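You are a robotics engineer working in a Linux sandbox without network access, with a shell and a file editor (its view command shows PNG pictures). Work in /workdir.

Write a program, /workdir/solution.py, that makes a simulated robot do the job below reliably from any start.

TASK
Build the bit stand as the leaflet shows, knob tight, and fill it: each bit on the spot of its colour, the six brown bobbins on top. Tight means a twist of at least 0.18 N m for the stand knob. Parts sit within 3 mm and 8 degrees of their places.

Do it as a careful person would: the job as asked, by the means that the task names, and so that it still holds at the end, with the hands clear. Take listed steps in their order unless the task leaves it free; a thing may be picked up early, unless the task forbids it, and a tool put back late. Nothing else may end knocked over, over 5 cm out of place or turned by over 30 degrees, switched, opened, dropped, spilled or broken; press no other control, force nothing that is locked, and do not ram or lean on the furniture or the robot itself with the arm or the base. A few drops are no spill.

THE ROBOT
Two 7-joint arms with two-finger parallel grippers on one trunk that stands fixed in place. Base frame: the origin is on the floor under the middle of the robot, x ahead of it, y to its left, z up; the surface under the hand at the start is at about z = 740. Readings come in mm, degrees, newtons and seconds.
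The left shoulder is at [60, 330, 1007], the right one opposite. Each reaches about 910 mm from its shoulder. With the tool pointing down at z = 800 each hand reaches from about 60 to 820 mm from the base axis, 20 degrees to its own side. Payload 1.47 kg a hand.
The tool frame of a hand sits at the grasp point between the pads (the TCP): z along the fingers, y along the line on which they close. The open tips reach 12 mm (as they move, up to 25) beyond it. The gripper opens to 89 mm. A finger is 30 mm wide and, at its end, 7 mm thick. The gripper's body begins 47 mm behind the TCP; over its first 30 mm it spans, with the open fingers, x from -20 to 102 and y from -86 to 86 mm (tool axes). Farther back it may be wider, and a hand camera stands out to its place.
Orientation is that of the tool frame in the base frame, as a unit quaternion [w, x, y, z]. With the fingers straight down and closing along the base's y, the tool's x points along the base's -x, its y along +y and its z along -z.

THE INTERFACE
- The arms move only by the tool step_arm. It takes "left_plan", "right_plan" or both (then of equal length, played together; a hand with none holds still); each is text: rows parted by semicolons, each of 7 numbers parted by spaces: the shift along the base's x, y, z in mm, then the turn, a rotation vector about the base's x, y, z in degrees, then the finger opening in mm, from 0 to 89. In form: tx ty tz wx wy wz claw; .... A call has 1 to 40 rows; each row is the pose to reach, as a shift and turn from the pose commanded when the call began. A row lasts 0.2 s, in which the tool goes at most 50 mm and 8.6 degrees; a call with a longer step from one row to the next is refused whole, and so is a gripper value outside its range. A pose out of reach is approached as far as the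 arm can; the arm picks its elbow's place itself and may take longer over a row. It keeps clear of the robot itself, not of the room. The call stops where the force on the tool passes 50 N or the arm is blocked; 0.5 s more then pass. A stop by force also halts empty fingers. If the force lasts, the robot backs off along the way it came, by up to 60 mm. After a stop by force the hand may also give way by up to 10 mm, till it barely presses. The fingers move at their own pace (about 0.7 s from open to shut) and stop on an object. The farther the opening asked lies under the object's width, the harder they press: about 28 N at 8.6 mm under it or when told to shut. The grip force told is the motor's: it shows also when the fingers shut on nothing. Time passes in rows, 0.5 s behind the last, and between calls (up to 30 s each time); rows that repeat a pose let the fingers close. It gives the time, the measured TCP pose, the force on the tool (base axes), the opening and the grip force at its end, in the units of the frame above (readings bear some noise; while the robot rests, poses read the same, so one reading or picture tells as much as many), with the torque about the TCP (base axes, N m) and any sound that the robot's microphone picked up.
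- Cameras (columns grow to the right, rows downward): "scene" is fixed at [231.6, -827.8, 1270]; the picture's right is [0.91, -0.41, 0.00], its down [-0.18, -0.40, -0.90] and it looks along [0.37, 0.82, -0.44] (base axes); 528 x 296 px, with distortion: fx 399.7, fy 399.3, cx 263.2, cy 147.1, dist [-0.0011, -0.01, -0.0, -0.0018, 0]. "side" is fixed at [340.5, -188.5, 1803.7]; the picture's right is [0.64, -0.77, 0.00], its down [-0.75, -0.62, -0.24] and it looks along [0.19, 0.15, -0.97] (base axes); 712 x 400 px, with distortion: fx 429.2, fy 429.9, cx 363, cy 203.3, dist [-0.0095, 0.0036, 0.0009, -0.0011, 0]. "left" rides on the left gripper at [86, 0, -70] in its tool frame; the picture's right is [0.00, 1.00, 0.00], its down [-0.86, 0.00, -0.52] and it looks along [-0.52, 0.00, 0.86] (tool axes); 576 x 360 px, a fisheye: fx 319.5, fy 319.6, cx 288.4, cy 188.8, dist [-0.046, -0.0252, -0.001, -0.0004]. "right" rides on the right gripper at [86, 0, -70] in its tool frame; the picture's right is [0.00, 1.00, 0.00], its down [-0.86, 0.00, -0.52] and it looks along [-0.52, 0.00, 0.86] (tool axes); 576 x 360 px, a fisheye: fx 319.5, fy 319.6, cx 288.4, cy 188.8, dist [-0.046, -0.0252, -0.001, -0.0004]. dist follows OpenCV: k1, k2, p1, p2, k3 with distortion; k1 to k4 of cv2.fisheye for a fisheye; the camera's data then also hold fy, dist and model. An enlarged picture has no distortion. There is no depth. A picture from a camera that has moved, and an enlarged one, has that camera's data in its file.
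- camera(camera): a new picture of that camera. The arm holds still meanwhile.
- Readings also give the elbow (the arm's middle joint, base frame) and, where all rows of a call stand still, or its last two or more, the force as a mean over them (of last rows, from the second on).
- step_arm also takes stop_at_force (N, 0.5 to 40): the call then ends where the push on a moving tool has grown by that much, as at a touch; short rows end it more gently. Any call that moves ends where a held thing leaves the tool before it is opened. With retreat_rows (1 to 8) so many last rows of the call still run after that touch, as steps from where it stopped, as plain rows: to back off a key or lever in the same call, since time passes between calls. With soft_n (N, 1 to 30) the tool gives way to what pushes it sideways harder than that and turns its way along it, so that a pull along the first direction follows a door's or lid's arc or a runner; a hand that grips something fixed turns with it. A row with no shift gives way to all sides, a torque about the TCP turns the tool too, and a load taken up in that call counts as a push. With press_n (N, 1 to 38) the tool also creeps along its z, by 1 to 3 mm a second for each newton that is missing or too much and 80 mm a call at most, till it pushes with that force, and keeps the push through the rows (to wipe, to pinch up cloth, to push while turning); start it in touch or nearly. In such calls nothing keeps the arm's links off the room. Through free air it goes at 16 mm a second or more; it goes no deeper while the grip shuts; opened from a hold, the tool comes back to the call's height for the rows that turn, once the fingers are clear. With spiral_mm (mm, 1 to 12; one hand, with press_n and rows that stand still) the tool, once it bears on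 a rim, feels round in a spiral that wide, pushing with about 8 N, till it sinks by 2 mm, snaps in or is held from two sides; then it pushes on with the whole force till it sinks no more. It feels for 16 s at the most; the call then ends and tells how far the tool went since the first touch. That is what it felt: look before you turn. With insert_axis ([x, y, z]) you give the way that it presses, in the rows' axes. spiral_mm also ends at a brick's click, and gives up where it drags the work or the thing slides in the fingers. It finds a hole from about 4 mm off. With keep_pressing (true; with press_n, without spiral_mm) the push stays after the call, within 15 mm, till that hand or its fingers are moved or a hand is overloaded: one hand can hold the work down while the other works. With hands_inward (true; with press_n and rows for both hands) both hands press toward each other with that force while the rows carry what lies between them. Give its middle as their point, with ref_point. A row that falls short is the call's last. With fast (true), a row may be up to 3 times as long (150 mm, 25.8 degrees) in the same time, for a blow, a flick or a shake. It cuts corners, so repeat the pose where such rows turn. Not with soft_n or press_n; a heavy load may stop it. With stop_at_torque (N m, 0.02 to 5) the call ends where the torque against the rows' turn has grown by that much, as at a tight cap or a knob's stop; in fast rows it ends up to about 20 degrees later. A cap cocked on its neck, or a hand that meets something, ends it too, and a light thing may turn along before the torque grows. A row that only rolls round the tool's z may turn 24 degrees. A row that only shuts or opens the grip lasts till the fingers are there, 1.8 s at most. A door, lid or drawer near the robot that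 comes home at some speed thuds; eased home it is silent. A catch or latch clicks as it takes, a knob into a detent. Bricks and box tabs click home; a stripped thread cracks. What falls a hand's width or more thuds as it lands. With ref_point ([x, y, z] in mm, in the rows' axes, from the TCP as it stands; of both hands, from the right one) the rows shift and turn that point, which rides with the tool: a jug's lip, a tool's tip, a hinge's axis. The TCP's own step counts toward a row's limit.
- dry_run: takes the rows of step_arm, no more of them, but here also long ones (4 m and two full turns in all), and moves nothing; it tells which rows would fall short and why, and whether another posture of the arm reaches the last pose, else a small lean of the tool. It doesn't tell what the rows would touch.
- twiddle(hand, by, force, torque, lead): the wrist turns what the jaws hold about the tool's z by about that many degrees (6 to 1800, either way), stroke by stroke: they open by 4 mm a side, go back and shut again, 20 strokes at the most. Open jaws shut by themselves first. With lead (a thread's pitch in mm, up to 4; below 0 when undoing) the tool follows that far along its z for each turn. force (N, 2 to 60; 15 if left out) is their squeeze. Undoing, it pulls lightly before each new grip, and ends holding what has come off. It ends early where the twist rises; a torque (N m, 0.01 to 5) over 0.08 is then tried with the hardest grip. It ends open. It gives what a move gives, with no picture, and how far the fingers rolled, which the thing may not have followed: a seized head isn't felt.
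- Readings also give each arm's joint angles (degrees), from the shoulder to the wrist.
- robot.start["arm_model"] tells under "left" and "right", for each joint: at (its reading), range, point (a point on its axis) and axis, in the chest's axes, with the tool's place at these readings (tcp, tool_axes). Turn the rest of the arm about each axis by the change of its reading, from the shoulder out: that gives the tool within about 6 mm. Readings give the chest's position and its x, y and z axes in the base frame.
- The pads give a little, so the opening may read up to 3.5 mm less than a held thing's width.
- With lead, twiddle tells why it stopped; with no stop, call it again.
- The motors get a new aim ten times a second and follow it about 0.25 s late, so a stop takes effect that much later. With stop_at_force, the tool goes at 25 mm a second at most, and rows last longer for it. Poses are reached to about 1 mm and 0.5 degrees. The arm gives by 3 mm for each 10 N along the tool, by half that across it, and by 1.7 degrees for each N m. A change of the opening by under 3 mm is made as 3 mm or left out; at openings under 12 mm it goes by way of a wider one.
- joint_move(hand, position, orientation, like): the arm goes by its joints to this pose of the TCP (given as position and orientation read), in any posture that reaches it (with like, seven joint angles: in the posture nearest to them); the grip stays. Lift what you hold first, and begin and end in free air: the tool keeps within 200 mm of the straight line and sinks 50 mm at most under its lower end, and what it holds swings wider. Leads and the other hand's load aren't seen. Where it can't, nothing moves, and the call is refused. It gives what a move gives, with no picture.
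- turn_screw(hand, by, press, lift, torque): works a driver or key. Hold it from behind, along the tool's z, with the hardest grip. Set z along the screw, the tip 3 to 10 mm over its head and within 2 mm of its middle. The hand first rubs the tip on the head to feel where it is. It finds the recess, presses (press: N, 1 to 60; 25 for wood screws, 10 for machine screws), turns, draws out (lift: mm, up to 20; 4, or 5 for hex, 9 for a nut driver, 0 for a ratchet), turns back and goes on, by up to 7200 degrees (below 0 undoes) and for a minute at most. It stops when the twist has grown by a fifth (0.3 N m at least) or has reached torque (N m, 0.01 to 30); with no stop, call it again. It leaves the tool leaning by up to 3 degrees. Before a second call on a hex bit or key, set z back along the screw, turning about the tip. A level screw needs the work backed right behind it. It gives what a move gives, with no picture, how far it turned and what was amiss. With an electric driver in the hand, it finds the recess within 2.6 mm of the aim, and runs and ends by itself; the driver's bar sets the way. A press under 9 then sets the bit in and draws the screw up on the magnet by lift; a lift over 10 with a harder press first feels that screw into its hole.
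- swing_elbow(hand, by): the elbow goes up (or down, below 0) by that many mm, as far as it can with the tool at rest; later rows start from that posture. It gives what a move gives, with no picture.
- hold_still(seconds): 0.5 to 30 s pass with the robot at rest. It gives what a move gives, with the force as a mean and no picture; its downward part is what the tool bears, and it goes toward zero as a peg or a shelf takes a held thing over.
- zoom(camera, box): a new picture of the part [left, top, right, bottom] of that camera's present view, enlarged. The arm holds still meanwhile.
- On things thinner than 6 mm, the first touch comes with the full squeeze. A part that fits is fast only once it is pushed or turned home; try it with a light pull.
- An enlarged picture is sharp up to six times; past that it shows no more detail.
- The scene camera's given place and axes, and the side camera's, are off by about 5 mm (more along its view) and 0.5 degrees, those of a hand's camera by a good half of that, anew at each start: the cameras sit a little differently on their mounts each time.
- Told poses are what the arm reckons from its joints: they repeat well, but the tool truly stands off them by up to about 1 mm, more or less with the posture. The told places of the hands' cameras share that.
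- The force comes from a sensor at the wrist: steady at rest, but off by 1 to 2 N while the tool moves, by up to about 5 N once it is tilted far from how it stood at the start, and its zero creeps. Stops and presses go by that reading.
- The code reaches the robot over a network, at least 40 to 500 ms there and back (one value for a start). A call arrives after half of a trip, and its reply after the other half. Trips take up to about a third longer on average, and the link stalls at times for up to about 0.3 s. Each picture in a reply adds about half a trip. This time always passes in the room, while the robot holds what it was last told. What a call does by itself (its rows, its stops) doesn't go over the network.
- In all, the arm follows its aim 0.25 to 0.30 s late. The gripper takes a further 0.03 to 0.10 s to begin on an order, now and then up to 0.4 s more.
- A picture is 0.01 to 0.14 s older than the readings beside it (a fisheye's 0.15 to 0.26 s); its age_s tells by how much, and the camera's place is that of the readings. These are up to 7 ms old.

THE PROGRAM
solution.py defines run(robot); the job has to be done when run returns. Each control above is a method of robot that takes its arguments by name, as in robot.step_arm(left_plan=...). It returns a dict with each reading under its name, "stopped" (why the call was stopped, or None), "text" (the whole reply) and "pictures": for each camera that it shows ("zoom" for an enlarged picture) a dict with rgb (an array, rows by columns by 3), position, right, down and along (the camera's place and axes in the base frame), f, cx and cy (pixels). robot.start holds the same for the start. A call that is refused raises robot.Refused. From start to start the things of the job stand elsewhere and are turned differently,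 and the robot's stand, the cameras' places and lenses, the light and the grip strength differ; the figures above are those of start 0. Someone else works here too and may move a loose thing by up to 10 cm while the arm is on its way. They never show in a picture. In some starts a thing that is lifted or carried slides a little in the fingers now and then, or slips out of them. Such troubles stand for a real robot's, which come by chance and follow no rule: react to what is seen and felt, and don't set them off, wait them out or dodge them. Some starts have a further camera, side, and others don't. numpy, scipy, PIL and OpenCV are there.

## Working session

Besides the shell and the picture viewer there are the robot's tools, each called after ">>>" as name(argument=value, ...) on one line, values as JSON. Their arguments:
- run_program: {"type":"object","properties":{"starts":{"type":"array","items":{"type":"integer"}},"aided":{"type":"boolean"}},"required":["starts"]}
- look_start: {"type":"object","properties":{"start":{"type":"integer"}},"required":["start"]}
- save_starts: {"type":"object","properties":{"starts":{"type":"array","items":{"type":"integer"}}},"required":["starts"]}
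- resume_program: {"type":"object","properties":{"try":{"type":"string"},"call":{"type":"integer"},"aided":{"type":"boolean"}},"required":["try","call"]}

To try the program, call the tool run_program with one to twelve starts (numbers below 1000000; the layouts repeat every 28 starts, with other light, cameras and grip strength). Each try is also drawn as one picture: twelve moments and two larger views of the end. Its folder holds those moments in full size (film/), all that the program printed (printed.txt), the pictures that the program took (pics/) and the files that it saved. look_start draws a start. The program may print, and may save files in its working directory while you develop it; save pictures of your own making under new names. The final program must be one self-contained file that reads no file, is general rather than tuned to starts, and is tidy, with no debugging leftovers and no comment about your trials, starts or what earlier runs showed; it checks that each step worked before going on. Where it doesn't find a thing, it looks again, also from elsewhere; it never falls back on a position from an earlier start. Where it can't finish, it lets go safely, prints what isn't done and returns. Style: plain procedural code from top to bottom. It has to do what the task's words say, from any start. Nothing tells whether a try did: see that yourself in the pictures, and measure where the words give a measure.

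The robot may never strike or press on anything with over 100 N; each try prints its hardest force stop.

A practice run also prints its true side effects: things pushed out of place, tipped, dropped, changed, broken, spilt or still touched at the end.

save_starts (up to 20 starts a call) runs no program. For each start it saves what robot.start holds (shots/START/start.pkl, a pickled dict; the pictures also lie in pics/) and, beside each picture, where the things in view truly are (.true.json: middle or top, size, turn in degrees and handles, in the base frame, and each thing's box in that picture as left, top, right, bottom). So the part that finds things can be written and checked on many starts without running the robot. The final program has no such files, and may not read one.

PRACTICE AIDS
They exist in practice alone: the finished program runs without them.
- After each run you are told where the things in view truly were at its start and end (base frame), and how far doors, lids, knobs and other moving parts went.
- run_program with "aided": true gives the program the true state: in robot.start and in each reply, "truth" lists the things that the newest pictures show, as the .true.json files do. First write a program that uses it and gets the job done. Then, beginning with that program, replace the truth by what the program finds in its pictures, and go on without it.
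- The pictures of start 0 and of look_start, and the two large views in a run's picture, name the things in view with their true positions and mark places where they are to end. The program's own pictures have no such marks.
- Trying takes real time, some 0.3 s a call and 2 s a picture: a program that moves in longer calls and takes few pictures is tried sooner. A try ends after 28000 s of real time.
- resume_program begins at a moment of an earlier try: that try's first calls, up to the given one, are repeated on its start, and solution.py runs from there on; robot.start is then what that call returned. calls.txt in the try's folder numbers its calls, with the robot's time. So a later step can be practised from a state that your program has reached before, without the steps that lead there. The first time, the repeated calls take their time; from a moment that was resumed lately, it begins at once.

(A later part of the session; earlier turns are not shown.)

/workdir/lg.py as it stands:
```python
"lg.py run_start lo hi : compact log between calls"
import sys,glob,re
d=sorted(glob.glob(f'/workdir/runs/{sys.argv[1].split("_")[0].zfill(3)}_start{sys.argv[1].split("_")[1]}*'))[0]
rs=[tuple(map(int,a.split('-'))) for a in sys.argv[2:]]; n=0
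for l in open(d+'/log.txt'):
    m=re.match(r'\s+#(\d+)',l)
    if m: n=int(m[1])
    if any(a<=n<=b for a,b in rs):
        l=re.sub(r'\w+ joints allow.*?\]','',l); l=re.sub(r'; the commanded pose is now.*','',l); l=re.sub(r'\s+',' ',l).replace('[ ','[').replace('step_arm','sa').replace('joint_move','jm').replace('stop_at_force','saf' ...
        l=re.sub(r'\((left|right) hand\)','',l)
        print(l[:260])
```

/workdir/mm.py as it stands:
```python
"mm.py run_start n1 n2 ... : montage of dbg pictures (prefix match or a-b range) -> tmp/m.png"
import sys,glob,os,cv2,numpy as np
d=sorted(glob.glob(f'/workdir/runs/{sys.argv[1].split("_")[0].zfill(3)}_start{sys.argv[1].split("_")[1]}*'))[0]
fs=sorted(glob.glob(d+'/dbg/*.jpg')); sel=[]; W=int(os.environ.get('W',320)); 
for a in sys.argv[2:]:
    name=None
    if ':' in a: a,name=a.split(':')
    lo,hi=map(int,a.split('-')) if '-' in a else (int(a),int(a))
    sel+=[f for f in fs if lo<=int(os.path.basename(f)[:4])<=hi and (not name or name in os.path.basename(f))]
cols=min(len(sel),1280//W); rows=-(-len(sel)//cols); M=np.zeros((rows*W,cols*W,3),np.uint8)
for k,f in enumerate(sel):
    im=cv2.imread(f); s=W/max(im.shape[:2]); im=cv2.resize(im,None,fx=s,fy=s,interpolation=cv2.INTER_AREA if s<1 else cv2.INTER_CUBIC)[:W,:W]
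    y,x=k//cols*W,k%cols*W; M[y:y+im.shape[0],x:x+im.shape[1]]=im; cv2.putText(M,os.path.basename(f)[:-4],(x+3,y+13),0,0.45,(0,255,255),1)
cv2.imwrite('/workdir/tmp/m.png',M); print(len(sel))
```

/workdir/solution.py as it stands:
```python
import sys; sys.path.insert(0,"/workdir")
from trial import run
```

>>> run_program(starts=[56,57,58,59,60,61,62,63,64,65,66,67])

```text
start 56: the program ran to its end; ended at 2397 s after 1121 calls; force stops 0; side effects: none; picture: runs/032_start56/film.png
truly, at the start (base frame, mm): bit stand base middle [615.0, -40.0, 809.0], turned -90.0 degrees; barrel stone middle [554.0, 76.0, 757.0], turned 167.0 degrees; bullet stone middle [590.0, 103.0, 759.0], turned -130.0 degrees; ball stone middle [751.0, 193.0, 754.0], turned -73.0 degrees; cup stone middle [734.0, -34.0, 755.0], turned -76.0 degrees; saucer stone middle [683.0, 159.0, 760.0], turned -172.0 degrees; felt cone middle [725.0, 283.0, 756.0], turned 85.0 degrees; rubber point middle [758.0, 103.0, 755.0], turned -151.0 degrees; bristle wheel middle [624.0, 259.0, 763.0], turned -147.0 degrees; flap wheel middle [578.0, 304.0, 758.0], turned 150.0 degrees; buffing wheel middle [720.0, 142.0, 760.0], turned 78.0 degrees; turned spacer middle [534.0, -290.0, 764.0], turned -26.0 degrees; upper tier middle [493.0, -209.0, 778.0], turned 89.0 degrees; sanding bobbin middle [621.0, 104.0, 759.0], turned 147.0 degrees; sanding bobbin middle [589.0, -175.0, 755.0], turned 33.0 degrees; sanding bobbin middle [686.0, -279.0, 755.0], turned 21.0 degrees
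truly, at the end (base frame, mm): bit stand base middle [609.0, -49.0, 809.0], turned -89.0 degrees; barrel stone middle [542.0, -51.0, 792.0], turned 79.0 degrees; bullet stone middle [556.0, -89.0, 794.0], turned 33.0 degrees; ball stone middle [588.0, -113.0, 792.0], turned 55.0 degrees; cup stone middle [630.0, -112.0, 791.0], turned 117.0 degrees; saucer stone middle [663.0, -87.0, 791.0], turned 128.0 degrees; felt cone middle [674.0, -50.0, 794.0], turned 1.0 degrees; rubber point middle [662.0, -10.0, 793.0], turned 31.0 degrees; bristle wheel middle [629.0, 13.0, 791.0], turned 70.0 degrees; flap wheel middle [588.0, 13.0, 791.0], turned 23.0 degrees; buffing wheel middle [555.0, -11.0, 790.0], turned 98.0 degrees; turned spacer middle [609.0, -49.0, 785.0], turned 43.0 degrees; upper tier middle [609.0, -49.0, 829.0], turned 86.0 degrees; sanding bobbin middle [628.0, -21.0, 833.0], turned -54.0 degrees; sanding bobbin middle [590.0, -78.0, 833.0], turned 152.0 degrees; sanding bobbin middle [575.0, -48.0, 833.0], turned 91.0 degrees

start 57: the program ran to its end; ended at 2145 s after 1065 calls; force stops 0; side effects: none; picture: runs/032_start57/film.png
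truly, at the start (base frame, mm): bit stand base middle [576.0, -32.0, 809.0], turned -176.0 degrees; barrel stone middle [729.0, 25.0, 757.0], turned 14.0 degrees; bullet stone middle [693.0, -121.0, 755.0], turned 172.0 degrees; ball stone middle [584.0, 283.0, 757.0], turned 34.0 degrees; cup stone middle [722.0, 99.0, 754.0], turned 34.0 degrees; saucer stone middle [687.0, 177.0, 760.0], turned -98.0 degrees; felt cone middle [656.0, 284.0, 756.0], turned 3.0 degrees; rubber point middle [572.0, 140.0, 776.0], turned -89.0 degrees; bristle wheel middle [691.0, 222.0, 759.0], turned 107.0 degrees; flap wheel middle [694.0, 259.0, 758.0], turned -15.0 degrees; buffing wheel middle [736.0, -136.0, 760.0], turned 59.0 degrees; turned spacer middle [493.0, -306.0, 764.0], turned 130.0 degrees; upper tier middle [473.0, -208.0, 778.0], turned 164.0 degrees; sanding bobbin middle [581.0, -253.0, 755.0], turned 177.0 degrees; sanding bobbin middle [608.0, -217.0, 755.0], turned -55.0 degrees; sanding bobbin middle [725.0, -398.0, 755.0], turned -103.0 degrees
truly, at the end (base frame, mm): bit stand base middle [578.0, -34.0, 809.0], turned -176.0 degrees; barrel stone middle [574.0, 31.0, 792.0], turned 63.0 degrees; bullet stone middle [536.0, 16.0, 794.0], turned 82.0 degrees; ball stone middle [515.0, -18.0, 792.0], turned 32.0 degrees; cup stone middle [517.0, -59.0, 791.0], turned 117.0 degrees; saucer stone middle [544.0, -90.0, 791.0], turned 90.0 degrees; felt cone middle [582.0, -100.0, 794.0], turned 171.0 degrees; rubber point middle [621.0, -85.0, 793.0], turned -175.0 degrees; bristle wheel middle [642.0, -50.0, 790.0], turned -44.0 degrees; flap wheel middle [640.0, -10.0, 791.0], turned 56.0 degrees; buffing wheel middle [613.0, 22.0, 790.0], turned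 132.0 degrees; turned spacer middle [579.0, -34.0, 785.0], turned -17.0 degrees; upper tier middle [578.0, -34.0, 829.0], turned 124.0 degrees; sanding bobbin middle [580.0, -68.0, 833.0], turned 124.0 degrees; sanding bobbin middle [576.0, 1.0, 833.0], turned 57.0 degrees; sanding bobbin middle [606.0, -14.0, 833.0], turned 4.0 degrees

start 58: the program ran to its end; ended at 1907 s after 1168 calls; force stops 0; side effects: none; picture: runs/032_start58/film.png
truly, at the start (base frame, mm): bit stand base middle [620.0, -40.0, 809.0], turned -90.0 degrees; barrel stone middle [689.0, 116.0, 757.0], turned 14.0 degrees; bullet stone middle [745.0, -25.0, 755.0], turned 89.0 degrees; ball stone middle [616.0, 270.0, 758.0], turned -169.0 degrees; cup stone middle [592.0, 95.0, 774.0], turned -90.0 degrees; saucer stone middle [744.0, 98.0, 760.0], turned -87.0 degrees; felt cone middle [750.0, 202.0, 756.0], turned -152.0 degrees; rubber point middle [557.0, 168.0, 755.0], turned -72.0 degrees; bristle wheel middle [710.0, 217.0, 759.0], turned -66.0 degrees; flap wheel middle [585.0, 305.0, 758.0], turned -174.0 degrees; buffing wheel middle [718.0, 149.0, 760.0], turned -88.0 degrees; turned spacer middle [491.0, -310.0, 764.0], turned -163.0 degrees; upper tier middle [520.0, -220.0, 778.0], turned 107.0 degrees; sanding bobbin middle [684.0, -155.0, 755.0], turned -178.0 degrees; sanding bobbin middle [731.0, -163.0, 755.0], turned 168.0 degrees; sanding bobbin middle [741.0, -323.0, 755.0], turned -6.0 degrees
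truly, at the end (base frame, mm): bit stand base middle [620.0, -40.0, 809.0], turned -90.0 degrees; barrel stone middle [252.0, 442.0, 748.0], turned 68.0 degrees; bullet stone middle [566.0, -78.0, 794.0], turned 61.0 degrees; ball stone middle [600.0, -103.0, 792.0], turned 67.0 degrees; cup stone middle [641.0, -103.0, 791.0], turned 15.0 degrees; saucer stone middle [674.0, -78.0, 790.0], turned 147.0 degrees; felt cone middle [750.0, 202.0, 756.0], turned -152.0 degrees; rubber point middle [557.0, 168.0, 755.0], turned -72.0 degrees; bristle wheel middle [710.0, 217.0, 759.0], turned -66.0 degrees; flap wheel middle [585.0, 305.0, 758.0], turned -174.0 degrees; buffing wheel middle [718.0, 149.0, 760.0], turned -88.0 degrees; turned spacer middle [491.0, -310.0, 764.0], turned -163.0 degrees; upper tier middle [520.0, -220.0, 778.0], turned 107.0 degrees; sanding bobbin middle [684.0, -155.0, 755.0], turned -178.0 degrees; sanding bobbin middle [731.0, -163.0, 755.0], turned 168.0 degrees; sanding bobbin middle [741.0, -323.0, 755.0], turned -6.0 degrees

start 59: the program ran to its end; ended at 2539 s after 1226 calls; force stops 0; side effects: none; picture: runs/032_start59/film.png
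truly, at the start (base frame, mm): bit stand base middle [620.0, -40.0, 809.0], turned -90.0 degrees; barrel stone middle [669.0, 170.0, 761.0], turned -49.0 degrees; bullet stone middle [747.0, 56.0, 755.0], turned -58.0 degrees; ball stone middle [604.0, 286.0, 756.0], turned 115.0 degrees; cup stone middle [771.0, 157.0, 762.0], turned 86.0 degrees; saucer stone middle [586.0, 146.0, 759.0], turned 103.0 degrees; felt cone middle [680.0, 282.0, 755.0], turned -68.0 degrees; rubber point middle [603.0, 104.0, 759.0], turned -148.0 degrees; bristle wheel middle [718.0, 328.0, 759.0], turned 83.0 degrees; flap wheel middle [639.0, 321.0, 758.0], turned 159.0 degrees; buffing wheel middle [601.0, -185.0, 756.0], turned -159.0 degrees; turned spacer middle [523.0, -277.0, 764.0], turned 116.0 degrees; upper tier middle [451.0, -114.0, 776.0], turned -68.0 degrees; sanding bobbin middle [752.0, 113.0, 755.0], turned 14.0 degrees; sanding bobbin middle [760.0, -206.0, 755.0], turned 57.0 degrees; sanding bobbin middle [675.0, -309.0, 755.0], turned -33.0 degrees
truly, at the end (base frame, mm): bit stand base middle [621.0, -42.0, 809.0], turned -90.0 degrees; barrel stone middle [555.0, -41.0, 792.0], turned 99.0 degrees; bullet stone middle [568.0, -80.0, 794.0], turned 101.0 degrees; ball stone middle [601.0, -104.0, 792.0], turned 58.0 degrees; cup stone middle [641.0, -104.0, 791.0], turned 110.0 degrees; saucer stone middle [675.0, -80.0, 791.0], turned 123.0 degrees; felt cone middle [687.0, -42.0, 794.0], turned 3.0 degrees; rubber point middle [675.0, -3.0, 793.0], turned 61.0 degrees; bristle wheel middle [642.0, 21.0, 790.0], turned -29.0 degrees; flap wheel middle [602.0, 21.0, 791.0], turned 82.0 degrees; buffing wheel middle [568.0, -2.0, 790.0], turned -40.0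 degrees; turned spacer middle [622.0, -41.0, 785.0], turned 149.0 degrees; upper tier middle [621.0, -41.0, 829.0], turned -94.0 degrees; sanding bobbin middle [587.0, -40.0, 833.0], turned 102.0 degrees; sanding bobbin middle [636.0, -72.0, 833.0], turned -120.0 degrees; sanding bobbin middle [640.0, -13.0, 833.0], turned 57.0 degrees

start 60: the program ran to its end; ended at 2286 s after 1148 calls; force stops 0; side effects: none; picture: runs/032_start60/film.png
truly, at the start (base frame, mm): bit stand base middle [620.0, -40.0, 809.0], turned -90.0 degrees; barrel stone middle [627.0, 165.0, 761.0], turned -143.0 degrees; bullet stone middle [554.0, 136.0, 755.0], turned 177.0 degrees; ball stone middle [620.0, 210.0, 758.0], turned 79.0 degrees; cup stone middle [678.0, 155.0, 754.0], turned 163.0 degrees; saucer stone middle [719.0, 113.0, 760.0], turned 63.0 degrees; felt cone middle [742.0, 201.0, 756.0], turned -53.0 degrees; rubber point middle [742.0, 69.0, 755.0], turned -153.0 degrees; bristle wheel middle [654.0, 304.0, 759.0], turned -150.0 degrees; flap wheel middle [717.0, 288.0, 758.0], turned -178.0 degrees; buffing wheel middle [750.0, -30.0, 760.0], turned 25.0 degrees; turned spacer middle [520.0, -303.0, 764.0], turned -118.0 degrees; upper tier middle [523.0, -203.0, 778.0], turned -157.0 degrees; sanding bobbin middle [762.0, -189.0, 755.0], turned -124.0 degrees; sanding bobbin middle [730.0, -143.0, 755.0], turned 92.0 degrees; sanding bobbin middle [766.0, -355.0, 755.0], turned 4.0 degrees
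truly, at the end (base frame, mm): bit stand base middle [621.0, -42.0, 809.0], turned -90.0 degrees; barrel stone middle [556.0, -41.0, 792.0], turned 67.0 degrees; bullet stone middle [568.0, -80.0, 794.0], turned -89.0 degrees; ball stone middle [600.0, -105.0, 792.0], turned 76.0 degrees; cup stone middle [641.0, -104.0, 791.0], turned 84.0 degrees; saucer stone middle [674.0, -81.0, 790.0], turned 142.0 degrees; felt cone middle [686.0, -43.0, 794.0], turned -6.0 degrees; rubber point middle [675.0, -4.0, 793.0], turned 28.0 degrees; bristle wheel middle [641.0, 21.0, 791.0], turned -53.0 degrees; flap wheel middle [601.0, 21.0, 791.0], turned 79.0 degrees; buffing wheel middle [568.0, -3.0, 790.0], turned 97.0 degrees; turned spacer middle [621.0, -42.0, 785.0], turned -114.0 degrees; upper tier middle [621.0, -42.0, 829.0], turned -148.0 degrees; sanding bobbin middle [655.0, -41.0, 833.0], turned -161.0 degrees; sanding bobbin middle [587.0, -43.0, 833.0], turned 69.0 degrees; sanding bobbin middle [637.0, -12.0, 833.0], turned -21.0 degrees

start 61: the program ran to its end; ended at 2417 s after 1099 calls; force stops 0; side effects: none; picture: runs/032_start61/film.png
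truly, at the start (base frame, mm): bit stand base middle [620.0, 10.0, 809.0], turned -90.0 degrees; barrel stone middle [753.0, 204.0, 757.0], turned -83.0 degrees; bullet stone middle [698.0, 207.0, 755.0], turned -89.0 degrees; ball stone middle [662.0, 348.0, 754.0], turned 44.0 degrees; cup stone middle [549.0, 175.0, 754.0], turned 173.0 degrees; saucer stone middle [748.0, 50.0, 760.0], turned 165.0 degrees; felt cone middle [613.0, 363.0, 756.0], turned -97.0 degrees; rubber point middle [561.0, 213.0, 755.0], turned 14.0 degrees; bristle wheel middle [696.0, 315.0, 759.0], turned 103.0 degrees; flap wheel middle [739.0, 271.0, 758.0], turned -1.0 degrees; buffing wheel middle [609.0, 128.0, 760.0], turned 20.0 degrees; turned spacer middle [433.0, -258.0, 754.0], turned 86.0 degrees; upper tier middle [555.0, -160.0, 778.0], turned -90.0 degrees; sanding bobbin middle [766.0, -63.0, 755.0], turned 154.0 degrees; sanding bobbin middle [746.0, -212.0, 755.0], turned 68.0 degrees; sanding bobbin middle [647.0, -234.0, 759.0], turned -160.0 degrees
truly, at the end (base frame, mm): bit stand base middle [622.0, 9.0, 809.0], turned -90.0 degrees; barrel stone middle [555.0, 9.0, 791.0], turned 33.0 degrees; bullet stone middle [568.0, -29.0, 794.0], turned 32.0 degrees; ball stone middle [601.0, -54.0, 792.0], turned 16.0 degrees; cup stone middle [641.0, -53.0, 791.0], turned -3.0 degrees; saucer stone middle [675.0, -29.0, 791.0], turned 127.0 degrees; felt cone middle [687.0, 10.0, 794.0], turned -5.0 degrees; rubber point middle [675.0, 48.0, 793.0], turned -93.0 degrees; bristle wheel middle [642.0, 73.0, 791.0], turned -29.0 degrees; flap wheel middle [601.0, 72.0, 791.0], turned 95.0 degrees; buffing wheel middle [569.0, 48.0, 791.0], turned 89.0 degrees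; turned spacer middle [621.0, 9.0, 785.0], turned -99.0 degrees; upper tier middle [621.0, 9.0, 829.0], turned -90.0 degrees; sanding bobbin middle [656.0, 9.0, 833.0], turned -168.0 degrees; sanding bobbin middle [638.0, 39.0, 833.0], turned -32.0 degrees; sanding bobbin middle [587.0, 9.0, 833.0], turned 65.0 degrees

start 62: the program ran to its end; ended at 2759 s after 1125 calls; force stops 0; side effects: none; picture: runs/032_start62/film.png
truly, at the start (base frame, mm): bit stand base middle [620.0, -40.0, 809.0], turned -90.0 degrees; barrel stone middle [746.0, 166.0, 757.0], turned -58.0 degrees; bullet stone middle [556.0, 129.0, 755.0], turned 162.0 degrees; ball stone middle [684.0, 185.0, 754.0], turned 174.0 degrees; cup stone middle [739.0, 38.0, 754.0], turned 43.0 degrees; saucer stone middle [721.0, 92.0, 760.0], turned 13.0 degrees; felt cone middle [642.0, 188.0, 760.0], turned 144.0 degrees; rubber point middle [758.0, -63.0, 755.0], turned 1.0 degrees; bristle wheel middle [606.0, 329.0, 759.0], turned -116.0 degrees; flap wheel middle [646.0, 325.0, 758.0], turned -113.0 degrees; buffing wheel middle [669.0, 99.0, 760.0], turned 83.0 degrees; turned spacer middle [560.0, -310.0, 764.0], turned -90.0 degrees; upper tier middle [470.0, -223.0, 778.0], turned 170.0 degrees; sanding bobbin middle [625.0, -236.0, 755.0], turned -2.0 degrees; sanding bobbin middle [734.0, 1.0, 755.0], turned -53.0 degrees; sanding bobbin middle [761.0, -291.0, 755.0], turned -98.0 degrees
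truly, at the end (base frame, mm): bit stand base middle [568.0, -42.0, 809.0], turned -91.0 degrees; barrel stone middle [503.0, -40.0, 791.0], turned 97.0 degrees; bullet stone middle [515.0, -79.0, 794.0], turned 66.0 degrees; ball stone middle [547.0, -103.0, 792.0], turned 54.0 degrees; cup stone middle [587.0, -105.0, 791.0], turned 150.0 degrees; saucer stone middle [621.0, -81.0, 790.0], turned 142.0 degrees; felt cone middle [634.0, -43.0, 794.0], turned -50.0 degrees; rubber point middle [622.0, -4.0, 793.0], turned 51.0 degrees; bristle wheel middle [590.0, 20.0, 790.0], turned -67.0 degrees; flap wheel middle [549.0, 21.0, 791.0], turned 80.0 degrees; buffing wheel middle [515.0, -1.0, 791.0], turned 96.0 degrees; turned spacer middle [568.0, -42.0, 785.0], turned 12.0 degrees; upper tier middle [568.0, -41.0, 829.0], turned 144.0 degrees; sanding bobbin middle [548.0, -69.0, 833.0], turned 107.0 degrees; sanding bobbin middle [554.0, -10.0, 833.0], turned 61.0 degrees; sanding bobbin middle [588.0, -13.0, 833.0], turned 37.0 degrees

start 63: the program ran to its end; ended at 2894 s after 1181 calls; force stops 0; side effects: none; picture: runs/032_start63/film.png
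truly, at the start (base frame, mm): bit stand base middle [620.0, -40.0, 809.0], turned -90.0 degrees; barrel stone middle [643.0, 56.0, 757.0], turned 86.0 degrees; bullet stone middle [685.0, 94.0, 755.0], turned -10.0 degrees; ball stone middle [728.0, 318.0, 754.0], turned -40.0 degrees; cup stone middle [573.0, -168.0, 754.0], turned 157.0 degrees; saucer stone middle [557.0, 134.0, 760.0], turned 24.0 degrees; felt cone middle [728.0, 265.0, 756.0], turned -152.0 degrees; rubber point middle [642.0, -151.0, 755.0], turned -89.0 degrees; bristle wheel middle [581.0, 311.0, 759.0], turned 75.0 degrees; flap wheel middle [678.0, 217.0, 758.0], turned 66.0 degrees; buffing wheel middle [738.0, 66.0, 760.0], turned 20.0 degrees; turned spacer middle [503.0, -315.0, 764.0], turned -54.0 degrees; upper tier middle [453.0, -218.0, 776.0], turned 119.0 degrees; sanding bobbin middle [761.0, -168.0, 755.0], turned -135.0 degrees; sanding bobbin middle [731.0, -89.0, 755.0], turned 109.0 degrees; sanding bobbin middle [778.0, -333.0, 761.0], turned -98.0 degrees
truly, at the end (base frame, mm): bit stand base middle [622.0, -42.0, 809.0], turned -91.0 degrees; barrel stone middle [556.0, -40.0, 792.0], turned -107.0 degrees; bullet stone middle [567.0, -79.0, 794.0], turned 103.0 degrees; ball stone middle [601.0, -104.0, 792.0], turned 102.0 degrees; cup stone middle [641.0, -105.0, 791.0], turned 118.0 degrees; saucer stone middle [675.0, -82.0, 790.0], turned 124.0 degrees; felt cone middle [688.0, -44.0, 794.0], turned -39.0 degrees; rubber point middle [677.0, -5.0, 793.0], turned 21.0 degrees; bristle wheel middle [644.0, 19.0, 791.0], turned 63.0 degrees; flap wheel middle [603.0, 21.0, 791.0], turned 98.0 degrees; buffing wheel middle [570.0, -2.0, 790.0], turned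 92.0 degrees; turned spacer middle [622.0, -42.0, 785.0], turned -27.0 degrees; upper tier middle [622.0, -42.0, 829.0], turned 91.0 degrees; sanding bobbin middle [657.0, -42.0, 833.0], turned -153.0 degrees; sanding bobbin middle [605.0, -72.0, 833.0], turned 101.0 degrees; sanding bobbin middle [588.0, -43.0, 833.0], turned -174.0 degrees

start 64: the program ran to its end; ended at 2474 s after 1178 calls; force stops 0; side effects: none; picture: runs/032_start64/film.png
truly, at the start (base frame, mm): bit stand base middle [620.0, -40.0, 809.0], turned -90.0 degrees; barrel stone middle [759.0, 108.0, 757.0], turned 142.0 degrees; bullet stone middle [555.0, 109.0, 755.0], turned 45.0 degrees; ball stone middle [713.0, 207.0, 754.0], turned -132.0 degrees; cup stone middle [741.0, -138.0, 754.0], turned 154.0 degrees; saucer stone middle [688.0, 127.0, 760.0], turned 21.0 degrees; felt cone middle [728.0, 248.0, 756.0], turned -21.0 degrees; rubber point middle [591.0, 167.0, 759.0], turned -29.0 degrees; bristle wheel middle [620.0, 233.0, 763.0], turned -180.0 degrees; flap wheel middle [669.0, 315.0, 758.0], turned 85.0 degrees; buffing wheel middle [698.0, 86.0, 760.0], turned 156.0 degrees; turned spacer middle [506.0, -312.0, 764.0], turned -65.0 degrees; upper tier middle [555.0, -210.0, 778.0], turned -90.0 degrees; sanding bobbin middle [614.0, 72.0, 755.0], turned 47.0 degrees; sanding bobbin middle [737.0, -93.0, 755.0], turned 164.0 degrees; sanding bobbin middle [781.0, -297.0, 761.0], turned 113.0 degrees
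truly, at the end (base frame, mm): bit stand base middle [621.0, -42.0, 809.0], turned -91.0 degrees; barrel stone middle [555.0, -41.0, 791.0], turned 78.0 degrees; bullet stone middle [567.0, -80.0, 794.0], turned 94.0 degrees; ball stone middle [600.0, -104.0, 792.0], turned 91.0 degrees; cup stone middle [641.0, -104.0, 791.0], turned 115.0 degrees; saucer stone middle [674.0, -81.0, 790.0], turned 144.0 degrees; felt cone middle [687.0, -44.0, 794.0], turned -2.0 degrees; rubber point middle [675.0, -4.0, 793.0], turned 62.0 degrees; bristle wheel middle [642.0, 21.0, 791.0], turned -52.0 degrees; flap wheel middle [602.0, 21.0, 791.0], turned 107.0 degrees; buffing wheel middle [569.0, -3.0, 790.0], turned 71.0 degrees; turned spacer middle [621.0, -42.0, 785.0], turned 43.0 degrees; upper tier middle [621.0, -42.0, 829.0], turned -90.0 degrees; sanding bobbin middle [605.0, -13.0, 833.0], turned 53.0 degrees; sanding bobbin middle [655.0, -43.0, 833.0], turned -159.0 degrees; sanding bobbin middle [638.0, -72.0, 833.0], turned -90.0 degrees

start 65: the program ran to its end; ended at 2569 s after 1189 calls; force stops 0; side effects: none; picture: runs/032_start65/film.png
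truly, at the start (base frame, mm): bit stand base middle [574.0, 10.0, 809.0], turned 7.0 degrees; barrel stone middle [682.0, 234.0, 757.0], turned 121.0 degrees; bullet stone middle [592.0, 231.0, 777.0], turned -90.0 degrees; ball stone middle [740.0, 282.0, 754.0], turned 19.0 degrees; cup stone middle [686.0, 188.0, 754.0], turned 172.0 degrees; saucer stone middle [622.0, 153.0, 764.0], turned 150.0 degrees; felt cone middle [646.0, 384.0, 756.0], turned -36.0 degrees; rubber point middle [765.0, 218.0, 755.0], turned -97.0 degrees; bristle wheel middle [734.0, 240.0, 759.0], turned -95.0 degrees; flap wheel middle [683.0, 359.0, 758.0], turned -126.0 degrees; buffing wheel middle [725.0, 156.0, 760.0], turned -58.0 degrees; turned spacer middle [539.0, -262.0, 764.0], turned -42.0 degrees; upper tier middle [555.0, -160.0, 778.0], turned -90.0 degrees; sanding bobbin middle [764.0, -169.0, 755.0], turned 28.0 degrees; sanding bobbin middle [757.0, -111.0, 755.0], turned 178.0 degrees; sanding bobbin middle [692.0, -308.0, 755.0], turned -75.0 degrees
truly, at the end (base frame, mm): bit stand base middle [576.0, 9.0, 809.0], turned 7.0 degrees; barrel stone middle [584.0, -56.0, 791.0], turned 70.0 degrees; bullet stone middle [621.0, -39.0, 794.0], turned 167.0 degrees; ball stone middle [640.0, -3.0, 792.0], turned -60.0 degrees; cup stone middle [635.0, 37.0, 791.0], turned -27.0 degrees; saucer stone middle [607.0, 67.0, 790.0], turned -53.0 degrees; felt cone middle [568.0, 74.0, 794.0], turned 112.0 degrees; rubber point middle [531.0, 57.0, 793.0], turned 75.0 degrees; bristle wheel middle [511.0, 22.0, 790.0], turned 66.0 degrees; flap wheel middle [516.0, -19.0, 791.0], turned 83.0 degrees; buffing wheel middle [544.0, -48.0, 791.0], turned 98.0 degrees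; turned spacer middle [576.0, 10.0, 785.0], turned -161.0 degrees; upper tier middle [576.0, 9.0, 829.0], turned 7.0 degrees; sanding bobbin middle [580.0, -25.0, 833.0], turned -122.0 degrees; sanding bobbin middle [607.0, -5.0, 833.0], turned -152.0 degrees; sanding bobbin middle [603.0, 30.0, 833.0], turned -32.0 degrees

start 66: the program ran to its end; ended at 2344 s after 1050 calls; force stops 0; side effects: none; picture: runs/032_start66/film.png
truly, at the start (base frame, mm): bit stand base middle [620.0, -40.0, 809.0], turned -90.0 degrees; barrel stone middle [590.0, 167.0, 761.0], turned 69.0 degrees; bullet stone middle [742.0, 142.0, 755.0], turned -149.0 degrees; ball stone middle [704.0, 260.0, 754.0], turned -3.0 degrees; cup stone middle [768.0, 19.0, 753.0], turned -95.0 degrees; saucer stone middle [685.0, 145.0, 760.0], turned -83.0 degrees; felt cone middle [690.0, 212.0, 756.0], turned 127.0 degrees; rubber point middle [685.0, -154.0, 755.0], turned -50.0 degrees; bristle wheel middle [583.0, 232.0, 763.0], turned 143.0 degrees; flap wheel middle [735.0, 296.0, 758.0], turned 179.0 degrees; buffing wheel middle [663.0, 112.0, 760.0], turned 86.0 degrees; turned spacer middle [560.0, -310.0, 764.0], turned -90.0 degrees; upper tier middle [487.0, -214.0, 778.0], turned 152.0 degrees; sanding bobbin middle [696.0, -195.0, 759.0], turned 5.0 degrees; sanding bobbin middle [581.0, -237.0, 755.0], turned 80.0 degrees; sanding bobbin middle [703.0, -400.0, 755.0], turned 146.0 degrees
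truly, at the end (base frame, mm): bit stand base middle [620.0, -53.0, 809.0], turned -88.0 degrees; barrel stone middle [554.0, -54.0, 791.0], turned -162.0 degrees; bullet stone middle [567.0, -94.0, 794.0], turned 69.0 degrees; ball stone middle [601.0, -117.0, 792.0], turned 71.0 degrees; cup stone middle [642.0, -115.0, 791.0], turned 121.0 degrees; saucer stone middle [674.0, -90.0, 790.0], turned 90.0 degrees; felt cone middle [686.0, -51.0, 794.0], turned -27.0 degrees; rubber point middle [672.0, -12.0, 793.0], turned -96.0 degrees; bristle wheel middle [638.0, 10.0, 791.0], turned -58.0 degrees; flap wheel middle [597.0, 9.0, 791.0], turned 80.0 degrees; buffing wheel middle [565.0, -15.0, 790.0], turned 95.0 degrees; turned spacer middle [619.0, -53.0, 785.0], turned -75.0 degrees; upper tier middle [619.0, -52.0, 829.0], turned 134.0 degrees; sanding bobbin middle [698.0, -196.0, 759.0], turned 5.0 degrees; sanding bobbin middle [582.0, -238.0, 755.0], turned 80.0 degrees; sanding bobbin middle [639.0, -38.0, 818.0], turned -124.0 degrees

start 67: the program ran to its end; ended at 2293 s after 1146 calls; force stops 0; side effects: none; picture: runs/032_start67/film.png
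truly, at the start (base frame, mm): bit stand base middle [620.0, 10.0, 809.0], turned -90.0 degrees; barrel stone middle [721.0, 180.0, 757.0], turned 141.0 degrees; bullet stone middle [693.0, 138.0, 755.0], turned -16.0 degrees; ball stone middle [744.0, 323.0, 754.0], turned 141.0 degrees; cup stone middle [606.0, 180.0, 758.0], turned -33.0 degrees; saucer stone middle [552.0, 216.0, 756.0], turned 64.0 degrees; felt cone middle [628.0, 285.0, 760.0], turned -10.0 degrees; rubber point middle [602.0, 230.0, 759.0], turned 147.0 degrees; bristle wheel middle [717.0, 370.0, 759.0], turned -151.0 degrees; flap wheel middle [614.0, 357.0, 758.0], turned -80.0 degrees; buffing wheel middle [748.0, 127.0, 760.0], turned -167.0 degrees; turned spacer middle [513.0, -238.0, 764.0], turned -64.0 degrees; upper tier middle [555.0, -160.0, 778.0], turned -90.0 degrees; sanding bobbin middle [739.0, -151.0, 755.0], turned -17.0 degrees; sanding bobbin middle [634.0, -88.0, 755.0], turned 125.0 degrees; sanding bobbin middle [749.0, -261.0, 755.0], turned 128.0 degrees
truly, at the end (base frame, mm): bit stand base middle [619.0, 8.0, 809.0], turned -91.0 degrees; barrel stone middle [553.0, 9.0, 791.0], turned 81.0 degrees; bullet stone middle [565.0, -30.0, 794.0], turned 103.0 degrees; ball stone middle [598.0, -55.0, 792.0], turned -82.0 degrees; cup stone middle [638.0, -55.0, 791.0], turned 103.0 degrees; saucer stone middle [672.0, -31.0, 790.0], turned 174.0 degrees; felt cone middle [686.0, 7.0, 794.0], turned -9.0 degrees; rubber point middle [673.0, 46.0, 793.0], turned 59.0 degrees; bristle wheel middle [640.0, 72.0, 791.0], turned -64.0 degrees; flap wheel middle [600.0, 71.0, 791.0], turned 82.0 degrees; buffing wheel middle [566.0, 48.0, 790.0], turned 68.0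 degrees; turned spacer middle [619.0, 9.0, 785.0], turned -129.0 degrees; upper tier middle [619.0, 9.0, 829.0], turned -89.0 degrees; sanding bobbin middle [585.0, 9.0, 833.0], turned -98.0 degrees; sanding bobbin middle [603.0, -21.0, 833.0], turned -20.0 degrees; sanding bobbin middle [653.0, 9.0, 833.0], turned -159.0 degrees
```

```bash
cd /workdir && cp main.py tmp/main_run032.py && cp tmp/solution_run028.py solution.py; for s in 56 57 58 59 60 61 62 63 64 65 66 67; do echo "--- $s"; grep -v "^ \|^===\|^\[\|^[0-9]" runs/032_start$s/log.txt | cut -c1-140 | uniq -c | head -24; done; for s in 58 66; do echo == $s; grep -n "^===" runs/032_start$s/log.txt | cut -c1-100 | awk '{printf "%s | ", $0}' | sed 's/ real [0-9]* cpu [0-9]*//g; s/[0-9]*:=== //g' | cut -c1-2500; echo; done
```

```text
--- 56
      1 tier: the tier is not right in its place
      1 END calls 1116 real 2494 cpu 121
--- 57
      1 END calls 1062 real 2246 cpu 110
--- 58
      1 pink bit: the part slipped out of the fingers
     16 pink bit: no loose pink part is in sight
      1 not done: pink bit
      1 not done: purple bit
      1 not done: red bit
      1 not done: yellow bit
      1 not done: black bit
      1 not done: white bit
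      1 not done: spacer
      1 not done: tier
      1 not done: knob
      6 not done: brown bobbin
      1 END calls 1165 real 1756 cpu 258
--- 59
      1 tier: the part slipped out of the fingers
      1 brown bobbin: the right hand did not get where it was sent
      1 brown bobbin: the right arm was stopped on its way: stopped (right hand): the held thing left the tool; the commanded pose is now the measur
      1 END calls 1219 real 2483 cpu 140
--- 60
      1 brown bobbin: the part slipped out of the fingers
      1 END calls 1147 real 2321 cpu 116
--- 61
      2 purple bit: the purple part is not where it was
      1 spacer: the spacer is not right in its place
      1 END calls 1093 real 2372 cpu 114
--- 62
      1 grey bit: the stand is not where it was
      1 END calls 1121 real 2583 cpu 123
--- 63
      1 END calls 1176 real 2626 cpu 131
--- 64
      1 END calls 1173 real 2464 cpu 131
--- 65
      1 END calls 1183 real 2466 cpu 132
--- 66
      1 pink bit: the part slipped out of the fingers
      1 red bit: the part slipped out of the fingers
      1 tier: the tier is not right in its place
      1 brown bobbin: the stand is not where it was
      2 brown bobbin: the brown bobbin is not right in its place
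     13 brown bobbin: the brown part is hemmed in
      1 Traceback (most recent call last):
      1 main.Setback: the brown part is hemmed in
      1 
      1 During handling of the above exception, another exception occurred:
      1 
      1 Traceback (most recent call last):
      1 dev.Cut: too many setbacks
      1 
      1 END calls 1045 real 2573 cpu 407
--- 67
      1 blue bit: the part slipped out of the fingers
      1 blue bit: the blue part has turned in the fingers
      1 brown bobbin: the part slipped out of the fingers
      1 brown bobbin: the brown part is not where it was
      1 END calls 1140 real 2336 cpu 124
== 58
grey bit call 74 t108 | green bit call 112 t201 | blue bit call 153 t273 | orange bit call 193 t341 | orange bit call 220 t400 | pink bit call 262 t474 | pink bit call 287 t530 | pink bit call 314 t590 | pink bit call 386 t699 | pink bit call 441 t782 | pink bit call 490 t854 | pink bit call 539 t928 | pink bit call 594 t1016 | pink bit call 643 t1092 | pink bit call 698 t1177 | pink bit call 747 t1251 | pink bit call 802 t1335 | pink bit call 857 t1422 | pink bit call 906 t1496 | pink bit call 955 t1576 | pink bit call 1010 t1661 | pink bit call 1059 t1739 | pink bit call 1108 t1814 | review call 1157 | 

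== 66
grey bit call 74 t114 | green bit call 115 t210 | blue bit call 156 t286 | orange bit call 203 t378 | pink bit call 242 t448 | pink bit call 261 t485 | pink bit call 293 t556 | white bit call 335 t640 | white bit call 360 t695 | black bit call 398 t768 | black bit call 423 t822 | yellow bit call 465 t906 | red bit call 503 t978 | red bit call 529 t1036 | red bit call 548 t1071 | purple bit call 599 t1159 | purple bit call 624 t1213 | spacer call 663 t1282 | tier call 701 t1353 | tier call 748 t1441 | knob call 754 t1451 | brown bobbin call 816 t1718 | brown bobbin call 840 t1770 | brown bobbin call 902 t1871 | brown bobbin call 961 t1971 | brown bobbin call 973 t1989 | brown bobbin call 979 t2019 | brown bobbin call 985 t2049 | brown bobbin call 991 t2087 | brown bobbin call 997 t2117 | brown bobbin call 1003 t2148 | brown bobbin call 1009 t2168 | brown bobbin call 1015 t2191 | brown bobbin call 1021 t2226 | brown bobbin call 1027 t2254 | brown bobbin call 1033 t2282 | brown bobbin call 1039 t2306 | 
```

```bash
cd /workdir && python lg.py 32_58 287-386 | grep -v "^ fit" | cut -c1-200 | head -60; W=256 python mm.py 32_58 287-386
```

```text
 #287 sa l6 t530 p[375.9 157.3 974.6] w8.0 g0.0 F[0.2 -0.2 -1.6] M0.0 J[36 1 1 114 -11 93 -21] 
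=== pink bit call 287 t530 real 546 cpu 48 
 #288 sa l3 t531 p[375.7 157. 975.2] w88.8 g0.1 F[-0.1 0.1 -1.3] M0.0 J[36 1 1 114 -12 93 -21] 
 #289 jm l t535 p[338.9 79.9 977.7] w88.8 g0.1 F[-0.1 0.1 -0.5] M-0.02 J[57 -13 6 134 -39 75 106] 
 #292 jm l t539 p[358. 172.3 989.1] w88.8 g0.1 F[0.4 -0.1 -1.1] M0.0 J[25 -21 1 133 2 74 -6] 
 #293 jm l t542 p[388.8 237. 975.3] w88.8 g0.1 F[1.3 -0.2 -0.9] M-0.13 J[-7 -21 -3 144 43 74 -117] 
 stock 1.3s pink68@387,139,753/-0.3 
 plan_fitting 0.4s <kind=pink p=[386.97 139.14 753.27] R=[0.51 -0.82 -0.27] score=0.68> [[right, left], None] 
 plan_shifting 0.6s [left, <kind=pink p=[6. 0. 17.] R=[0.97 0. -0.26] lean=-75.00 touch=[0. 0. 0.]>, [388.8 136.17 770.96], z[-0.27 0.43 -0.86]] 
 #296 sa l3 t548 p[388.9 237.2 975.1] w21.1 g0.2 F[1.3 -0.2 -1. ] M-0.12 J[-7 -21 -3 144 43 74 -117] 
 #297 jm l t550 p[388.5 136. 975. ] w21.1 g0.0 F[0. 0. -1.2] M-0.01 J[39 6 -2 107 -10 95 -19] 
 #298 sa l6 {'saf': 5} t558 p[388.7 136.7 802.4] w21.1 g0.0 F[0.2 0. -1.3] M0.01 J[38 20 -1 120 -11 69 -15] 
 plan_fitting 1.1s <kind=pink p=[385.84 139.99 748.03] R=[0.5 -0.87 -0.01] score=0.68> [[right, left], [right, <kind=pink p=[-11. 0. 17.] R=[-0.42 0. -0.91] lean=25 touch=[0. 0. 0.]>, [391.27 130.59 7
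 #301 sa r3 t561 p[450. -495.2 1015. ] w20.4 g0.0 F[0.6 -1.4 -0.4] M0.07 J[-30 -5 -6 116 25 79 64] 
 #302 sa l6 t563 p[388.6 137. 975.2] w21.1 g0.0 F[0.2 0.2 -1.7] M0.02 J[37 6 0 108 -10 95 -19] 
 #303 jm l t566 p[449.5 495.5 1014.8] w21.1 g0.0 F[1.3 -0.2 -0.7] M-0.08 J[-28 -5 -8 116 25 79 64] 
 #304 jm r t570 p[391.3 130.2 975.7] w20.4 g0.1 F[0.8 -3.1 -0.4] M-0.11 J[27 18 7 111 70 71 -124] 
 #305 sa r6 {'saf': 5} t578 p[391.2 130.8 796.7] w20.4 g0.1 F[0.8 -2.5 -0.3] M-0.05 J[27 39 9 109 76 63 -144] 
 #308 sa r1 t580 p[391.5 129.7 797.4] w20.4 g0.1 F[0.6 -2.6 -0.3] M-0.08 J[28 37 8 110 74 60 -142] 
 #309 sa r13 {'saf': 3} t584 p[391.3 130.6 765.7] w20.4 g0.1 F[0.7 -2.6 -0.3] M-0.08 J[29 42 7 108 76 60 -145] 
 #310 sa r3 t585 p[391.3 130.6 765.7] w15.5 g27.7 F[0.6 -2.5 -0.3] M-0.08 J[29 42 7 108 76 60 -145] 
 #311 sa r2 t586 p[391.9 130.2 816.2] w15.5 g27.8 F[0.3 -2.6 -0.4] M-0.13 J[29 35 7 110 74 61 -140] 
 grip <kind=pink p=[-10.65 0.02 17.17] R=[-0.42 -0.01 -0.91] lean=25 touch=[0. 0. 0.] hand=right> 
 #314 sa r6 t590 p[391.5 130.9 975.9] w0.0 g22.7 F[0.8 -2.3 -0.4] M-0.05 J[27 17 8 111 68 68 -122] STOP row 6 : the held thing left the tool 
pink bit: the part slipped out of the fingers 
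=== pink bit call 314 t590 real 591 cpu 52 
 #315 sa r3 t592 p[391.6 131.2 976.2] w88.8 g0.0 F[0.8 -2.6 -0.5] M-0.06 J[27 17 8 110 68 68 -122] 
 #316 jm r t594 p[529.7 -104.5 980.2] w88.8 g0.0 F[1.2 -0.4 -1.5] M0.11 J[24 -8 0 136 44 21 -39] 
 #319 jm r t598 p[488.4 -32.5 980.5] w88.8 g0.2 F[1.1 0.7 -1.9] M-0.03 J[32 -8 4 137 -42 21 37] 
 seat pink None 
 #322 sa l3 t601 p[449.8 495. 1014.8] w88.8 g0.0 F[1.3 -0.3 -0.8] M-0.07 J[-28 -5 -8 116 25 79 64] 
 #323 jm r t604 p[450.6 -494.4 1015.2] w88.8 g0.0 F[0.7 -1.3 -0.4] M0.08 J[-30 -5 -6 116 25 79 64] 
 #324 jm l t606 p[453.6 263.9 1012.5] w88.8 g0.1 F[0.7 -0.1 -1.1] M0.01 J[15 -11 -2 120 -7 76 84] 
 #325 jm l t608 p[348.8 63.7 977.9] w88.8 g0.1 F[0.1 -0.4 -0.6] M0.02 J[58 -10 5 132 -39 73 105] 
 #328 jm l t612 p[370.2 153.1 991.4] w88.8 g0.2 F[0.7 -0.3 -1.1] M0.0 J[27 -19 1 131 2 72 -5] 
 #329 jm l t615 p[400.7 218.4 975.3] w88.8 g0.0 F[1.4 -0.4 -1.2] M-0.14 J[-1 -19 -5 142 43 71 -116] 
 stock 1.5s black57@541,162,762/-1.0 
 #332 jm l t622 p[450.3 495. 1014.9] w88.8 g0.0 F[1.4 -0.4 -1. ] M-0.08 J[-28 -5 -8 116 25 79 64] 
 #333 jm r t624 p[514. -309.5 980.4] w88.8 g0.0 F[0.9 0.5 -1.6] M-0.02 J[2 -21 1 149 0 22 0] 
 #336 jm r t628 p[733.8 -310. 981.4] w88.8 g0.1 F[0.9 0.2 -1.8] M0.0 J[1 20 0 101 0 28 0] 
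 #339 jm r t631 p[735.2 -91.3 980.7] w88.8 g0.0 F[0.9 0.5 -1.6] M0.0 J[19 28 0 89 -1 32 1] 
 #342 jm r t634 p[517.6 -95.5 981.1] w88.8 g0.1 F[0.7 -0.1 -1.1] M0.04 J[23 -9 5 138 2 20 -1] 
 #345 jm r t638 p[450.4 -494.2 1015.5] w88.8 g0.1 F[0.4 -1.4 -0.4] M0.06 J[-34 -5 -2 116 25 79 63] 
 #346 jm l t640 p[516.1 164.2 980.6] w88.8 g0.2 F[0.7 -0.2 -0.6] M0.0 J[19 -15 1 143 1 21 -1] 
 #349 jm l t643 p[735.1 160.1 980.5] w88.8 g0.1 F[0.7 -0.5 -0.4] M0.03 J[15 24 -1 96 1 29 -1] 
 #352 jm l t646 p[734.1 378.7 980.8] w88.8 g0.1 F[0.8 -0.4 -0.2] M0.05 J[-4 20 0 101 0 28 -1] 
 #355 jm l t649 p[513.9 377.8 980.9] w88.8 g0.1 F[0.5 -0.4 -0.7] M0.03 J[-5 -21 -1 148 0 21 0] 
 stock 9.0s tier95@521,-220,795/1.0 brown85@735,-149,756/0.0 red85@584,321,759/-0.1 brown83@745,-250,756/-0.0 black83@547,164,757/-0.4 brown82@651,-315,756/-0.0 brown81@719,119,756/0.0 purple79@701,14
 #358 jm l t659 p[449.7 495.2 1015. ] w88.8 g0.0 F[0.9 -0.3 -1. ] M-0.05 J[-31 -5 -5 116 25 79 64] 
 #359 jm r t662 p[529.2 -114.8 981.3] w88.8 g0.1 F[0.9 -0.8 -1.5] M0.12 J[26 -9 -3 137 46 23 -41] 
 #362 jm r t667 p[484.2 -39. 980.4] w88.8 g0.1 F[1.4 0.5 -1.9] M0.0 J[30 -9 6 138 -41 21 37] 
 stock 1.2s 
 #365 jm r t671 p[368.5 -491.5 979.9] w88.8 g0.1 F[0.6 1.2 -1.6] M-0.1 J[-27 -48 0 166 0 32 0] 
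 #368 jm r t675 p[587.5 -536.2 980.5] w88.8 g0.0 F[0.7 1. -1.3] M-0.07 J[-23 0 2 127 1 21 -1] 
 #371 jm r t679 p[370.2 -304.9 980.5] w88.8 g0.0 F[0.6 -1.2 -0.6] M0.09 J[-9 -37 -6 152 30 65 -98] 
 #374 jm r t682 p[389.7 -85.9 980.1] w88.8 g0.0 F[0.2 -1.7 -0.4] M0.01 J[26 -17 -3 137 35 58 -97] 
 #377 jm r t687 p[450.3 -495.3 1015.3] w88.8 g0.1 F[0.5 -0.8 -0.5] M0.06 J[-27 -5 -9 116 25 79 64] 
 #378 jm l t691 p[377.8 228.2 980.1] w88.8 g0.0 F[1.3 -0.5 -1.1] M-0.08 J[7 -32 -7 149 31 62 -97] 
 #381 jm l t695 p[399.6 430.1 987.6] w88.8 g0.0 F[0.8 -0.2 -0.7] M0.02 J[-16 -41 0 156 0 42 0] 
 #384 jm l t698 p[586.9 499.2 980.4] w88.8 g0.0 F[0.4 -0.4 -0.6] M0.04 J[-16 -2 -2 130 0 21 0] 
26
```

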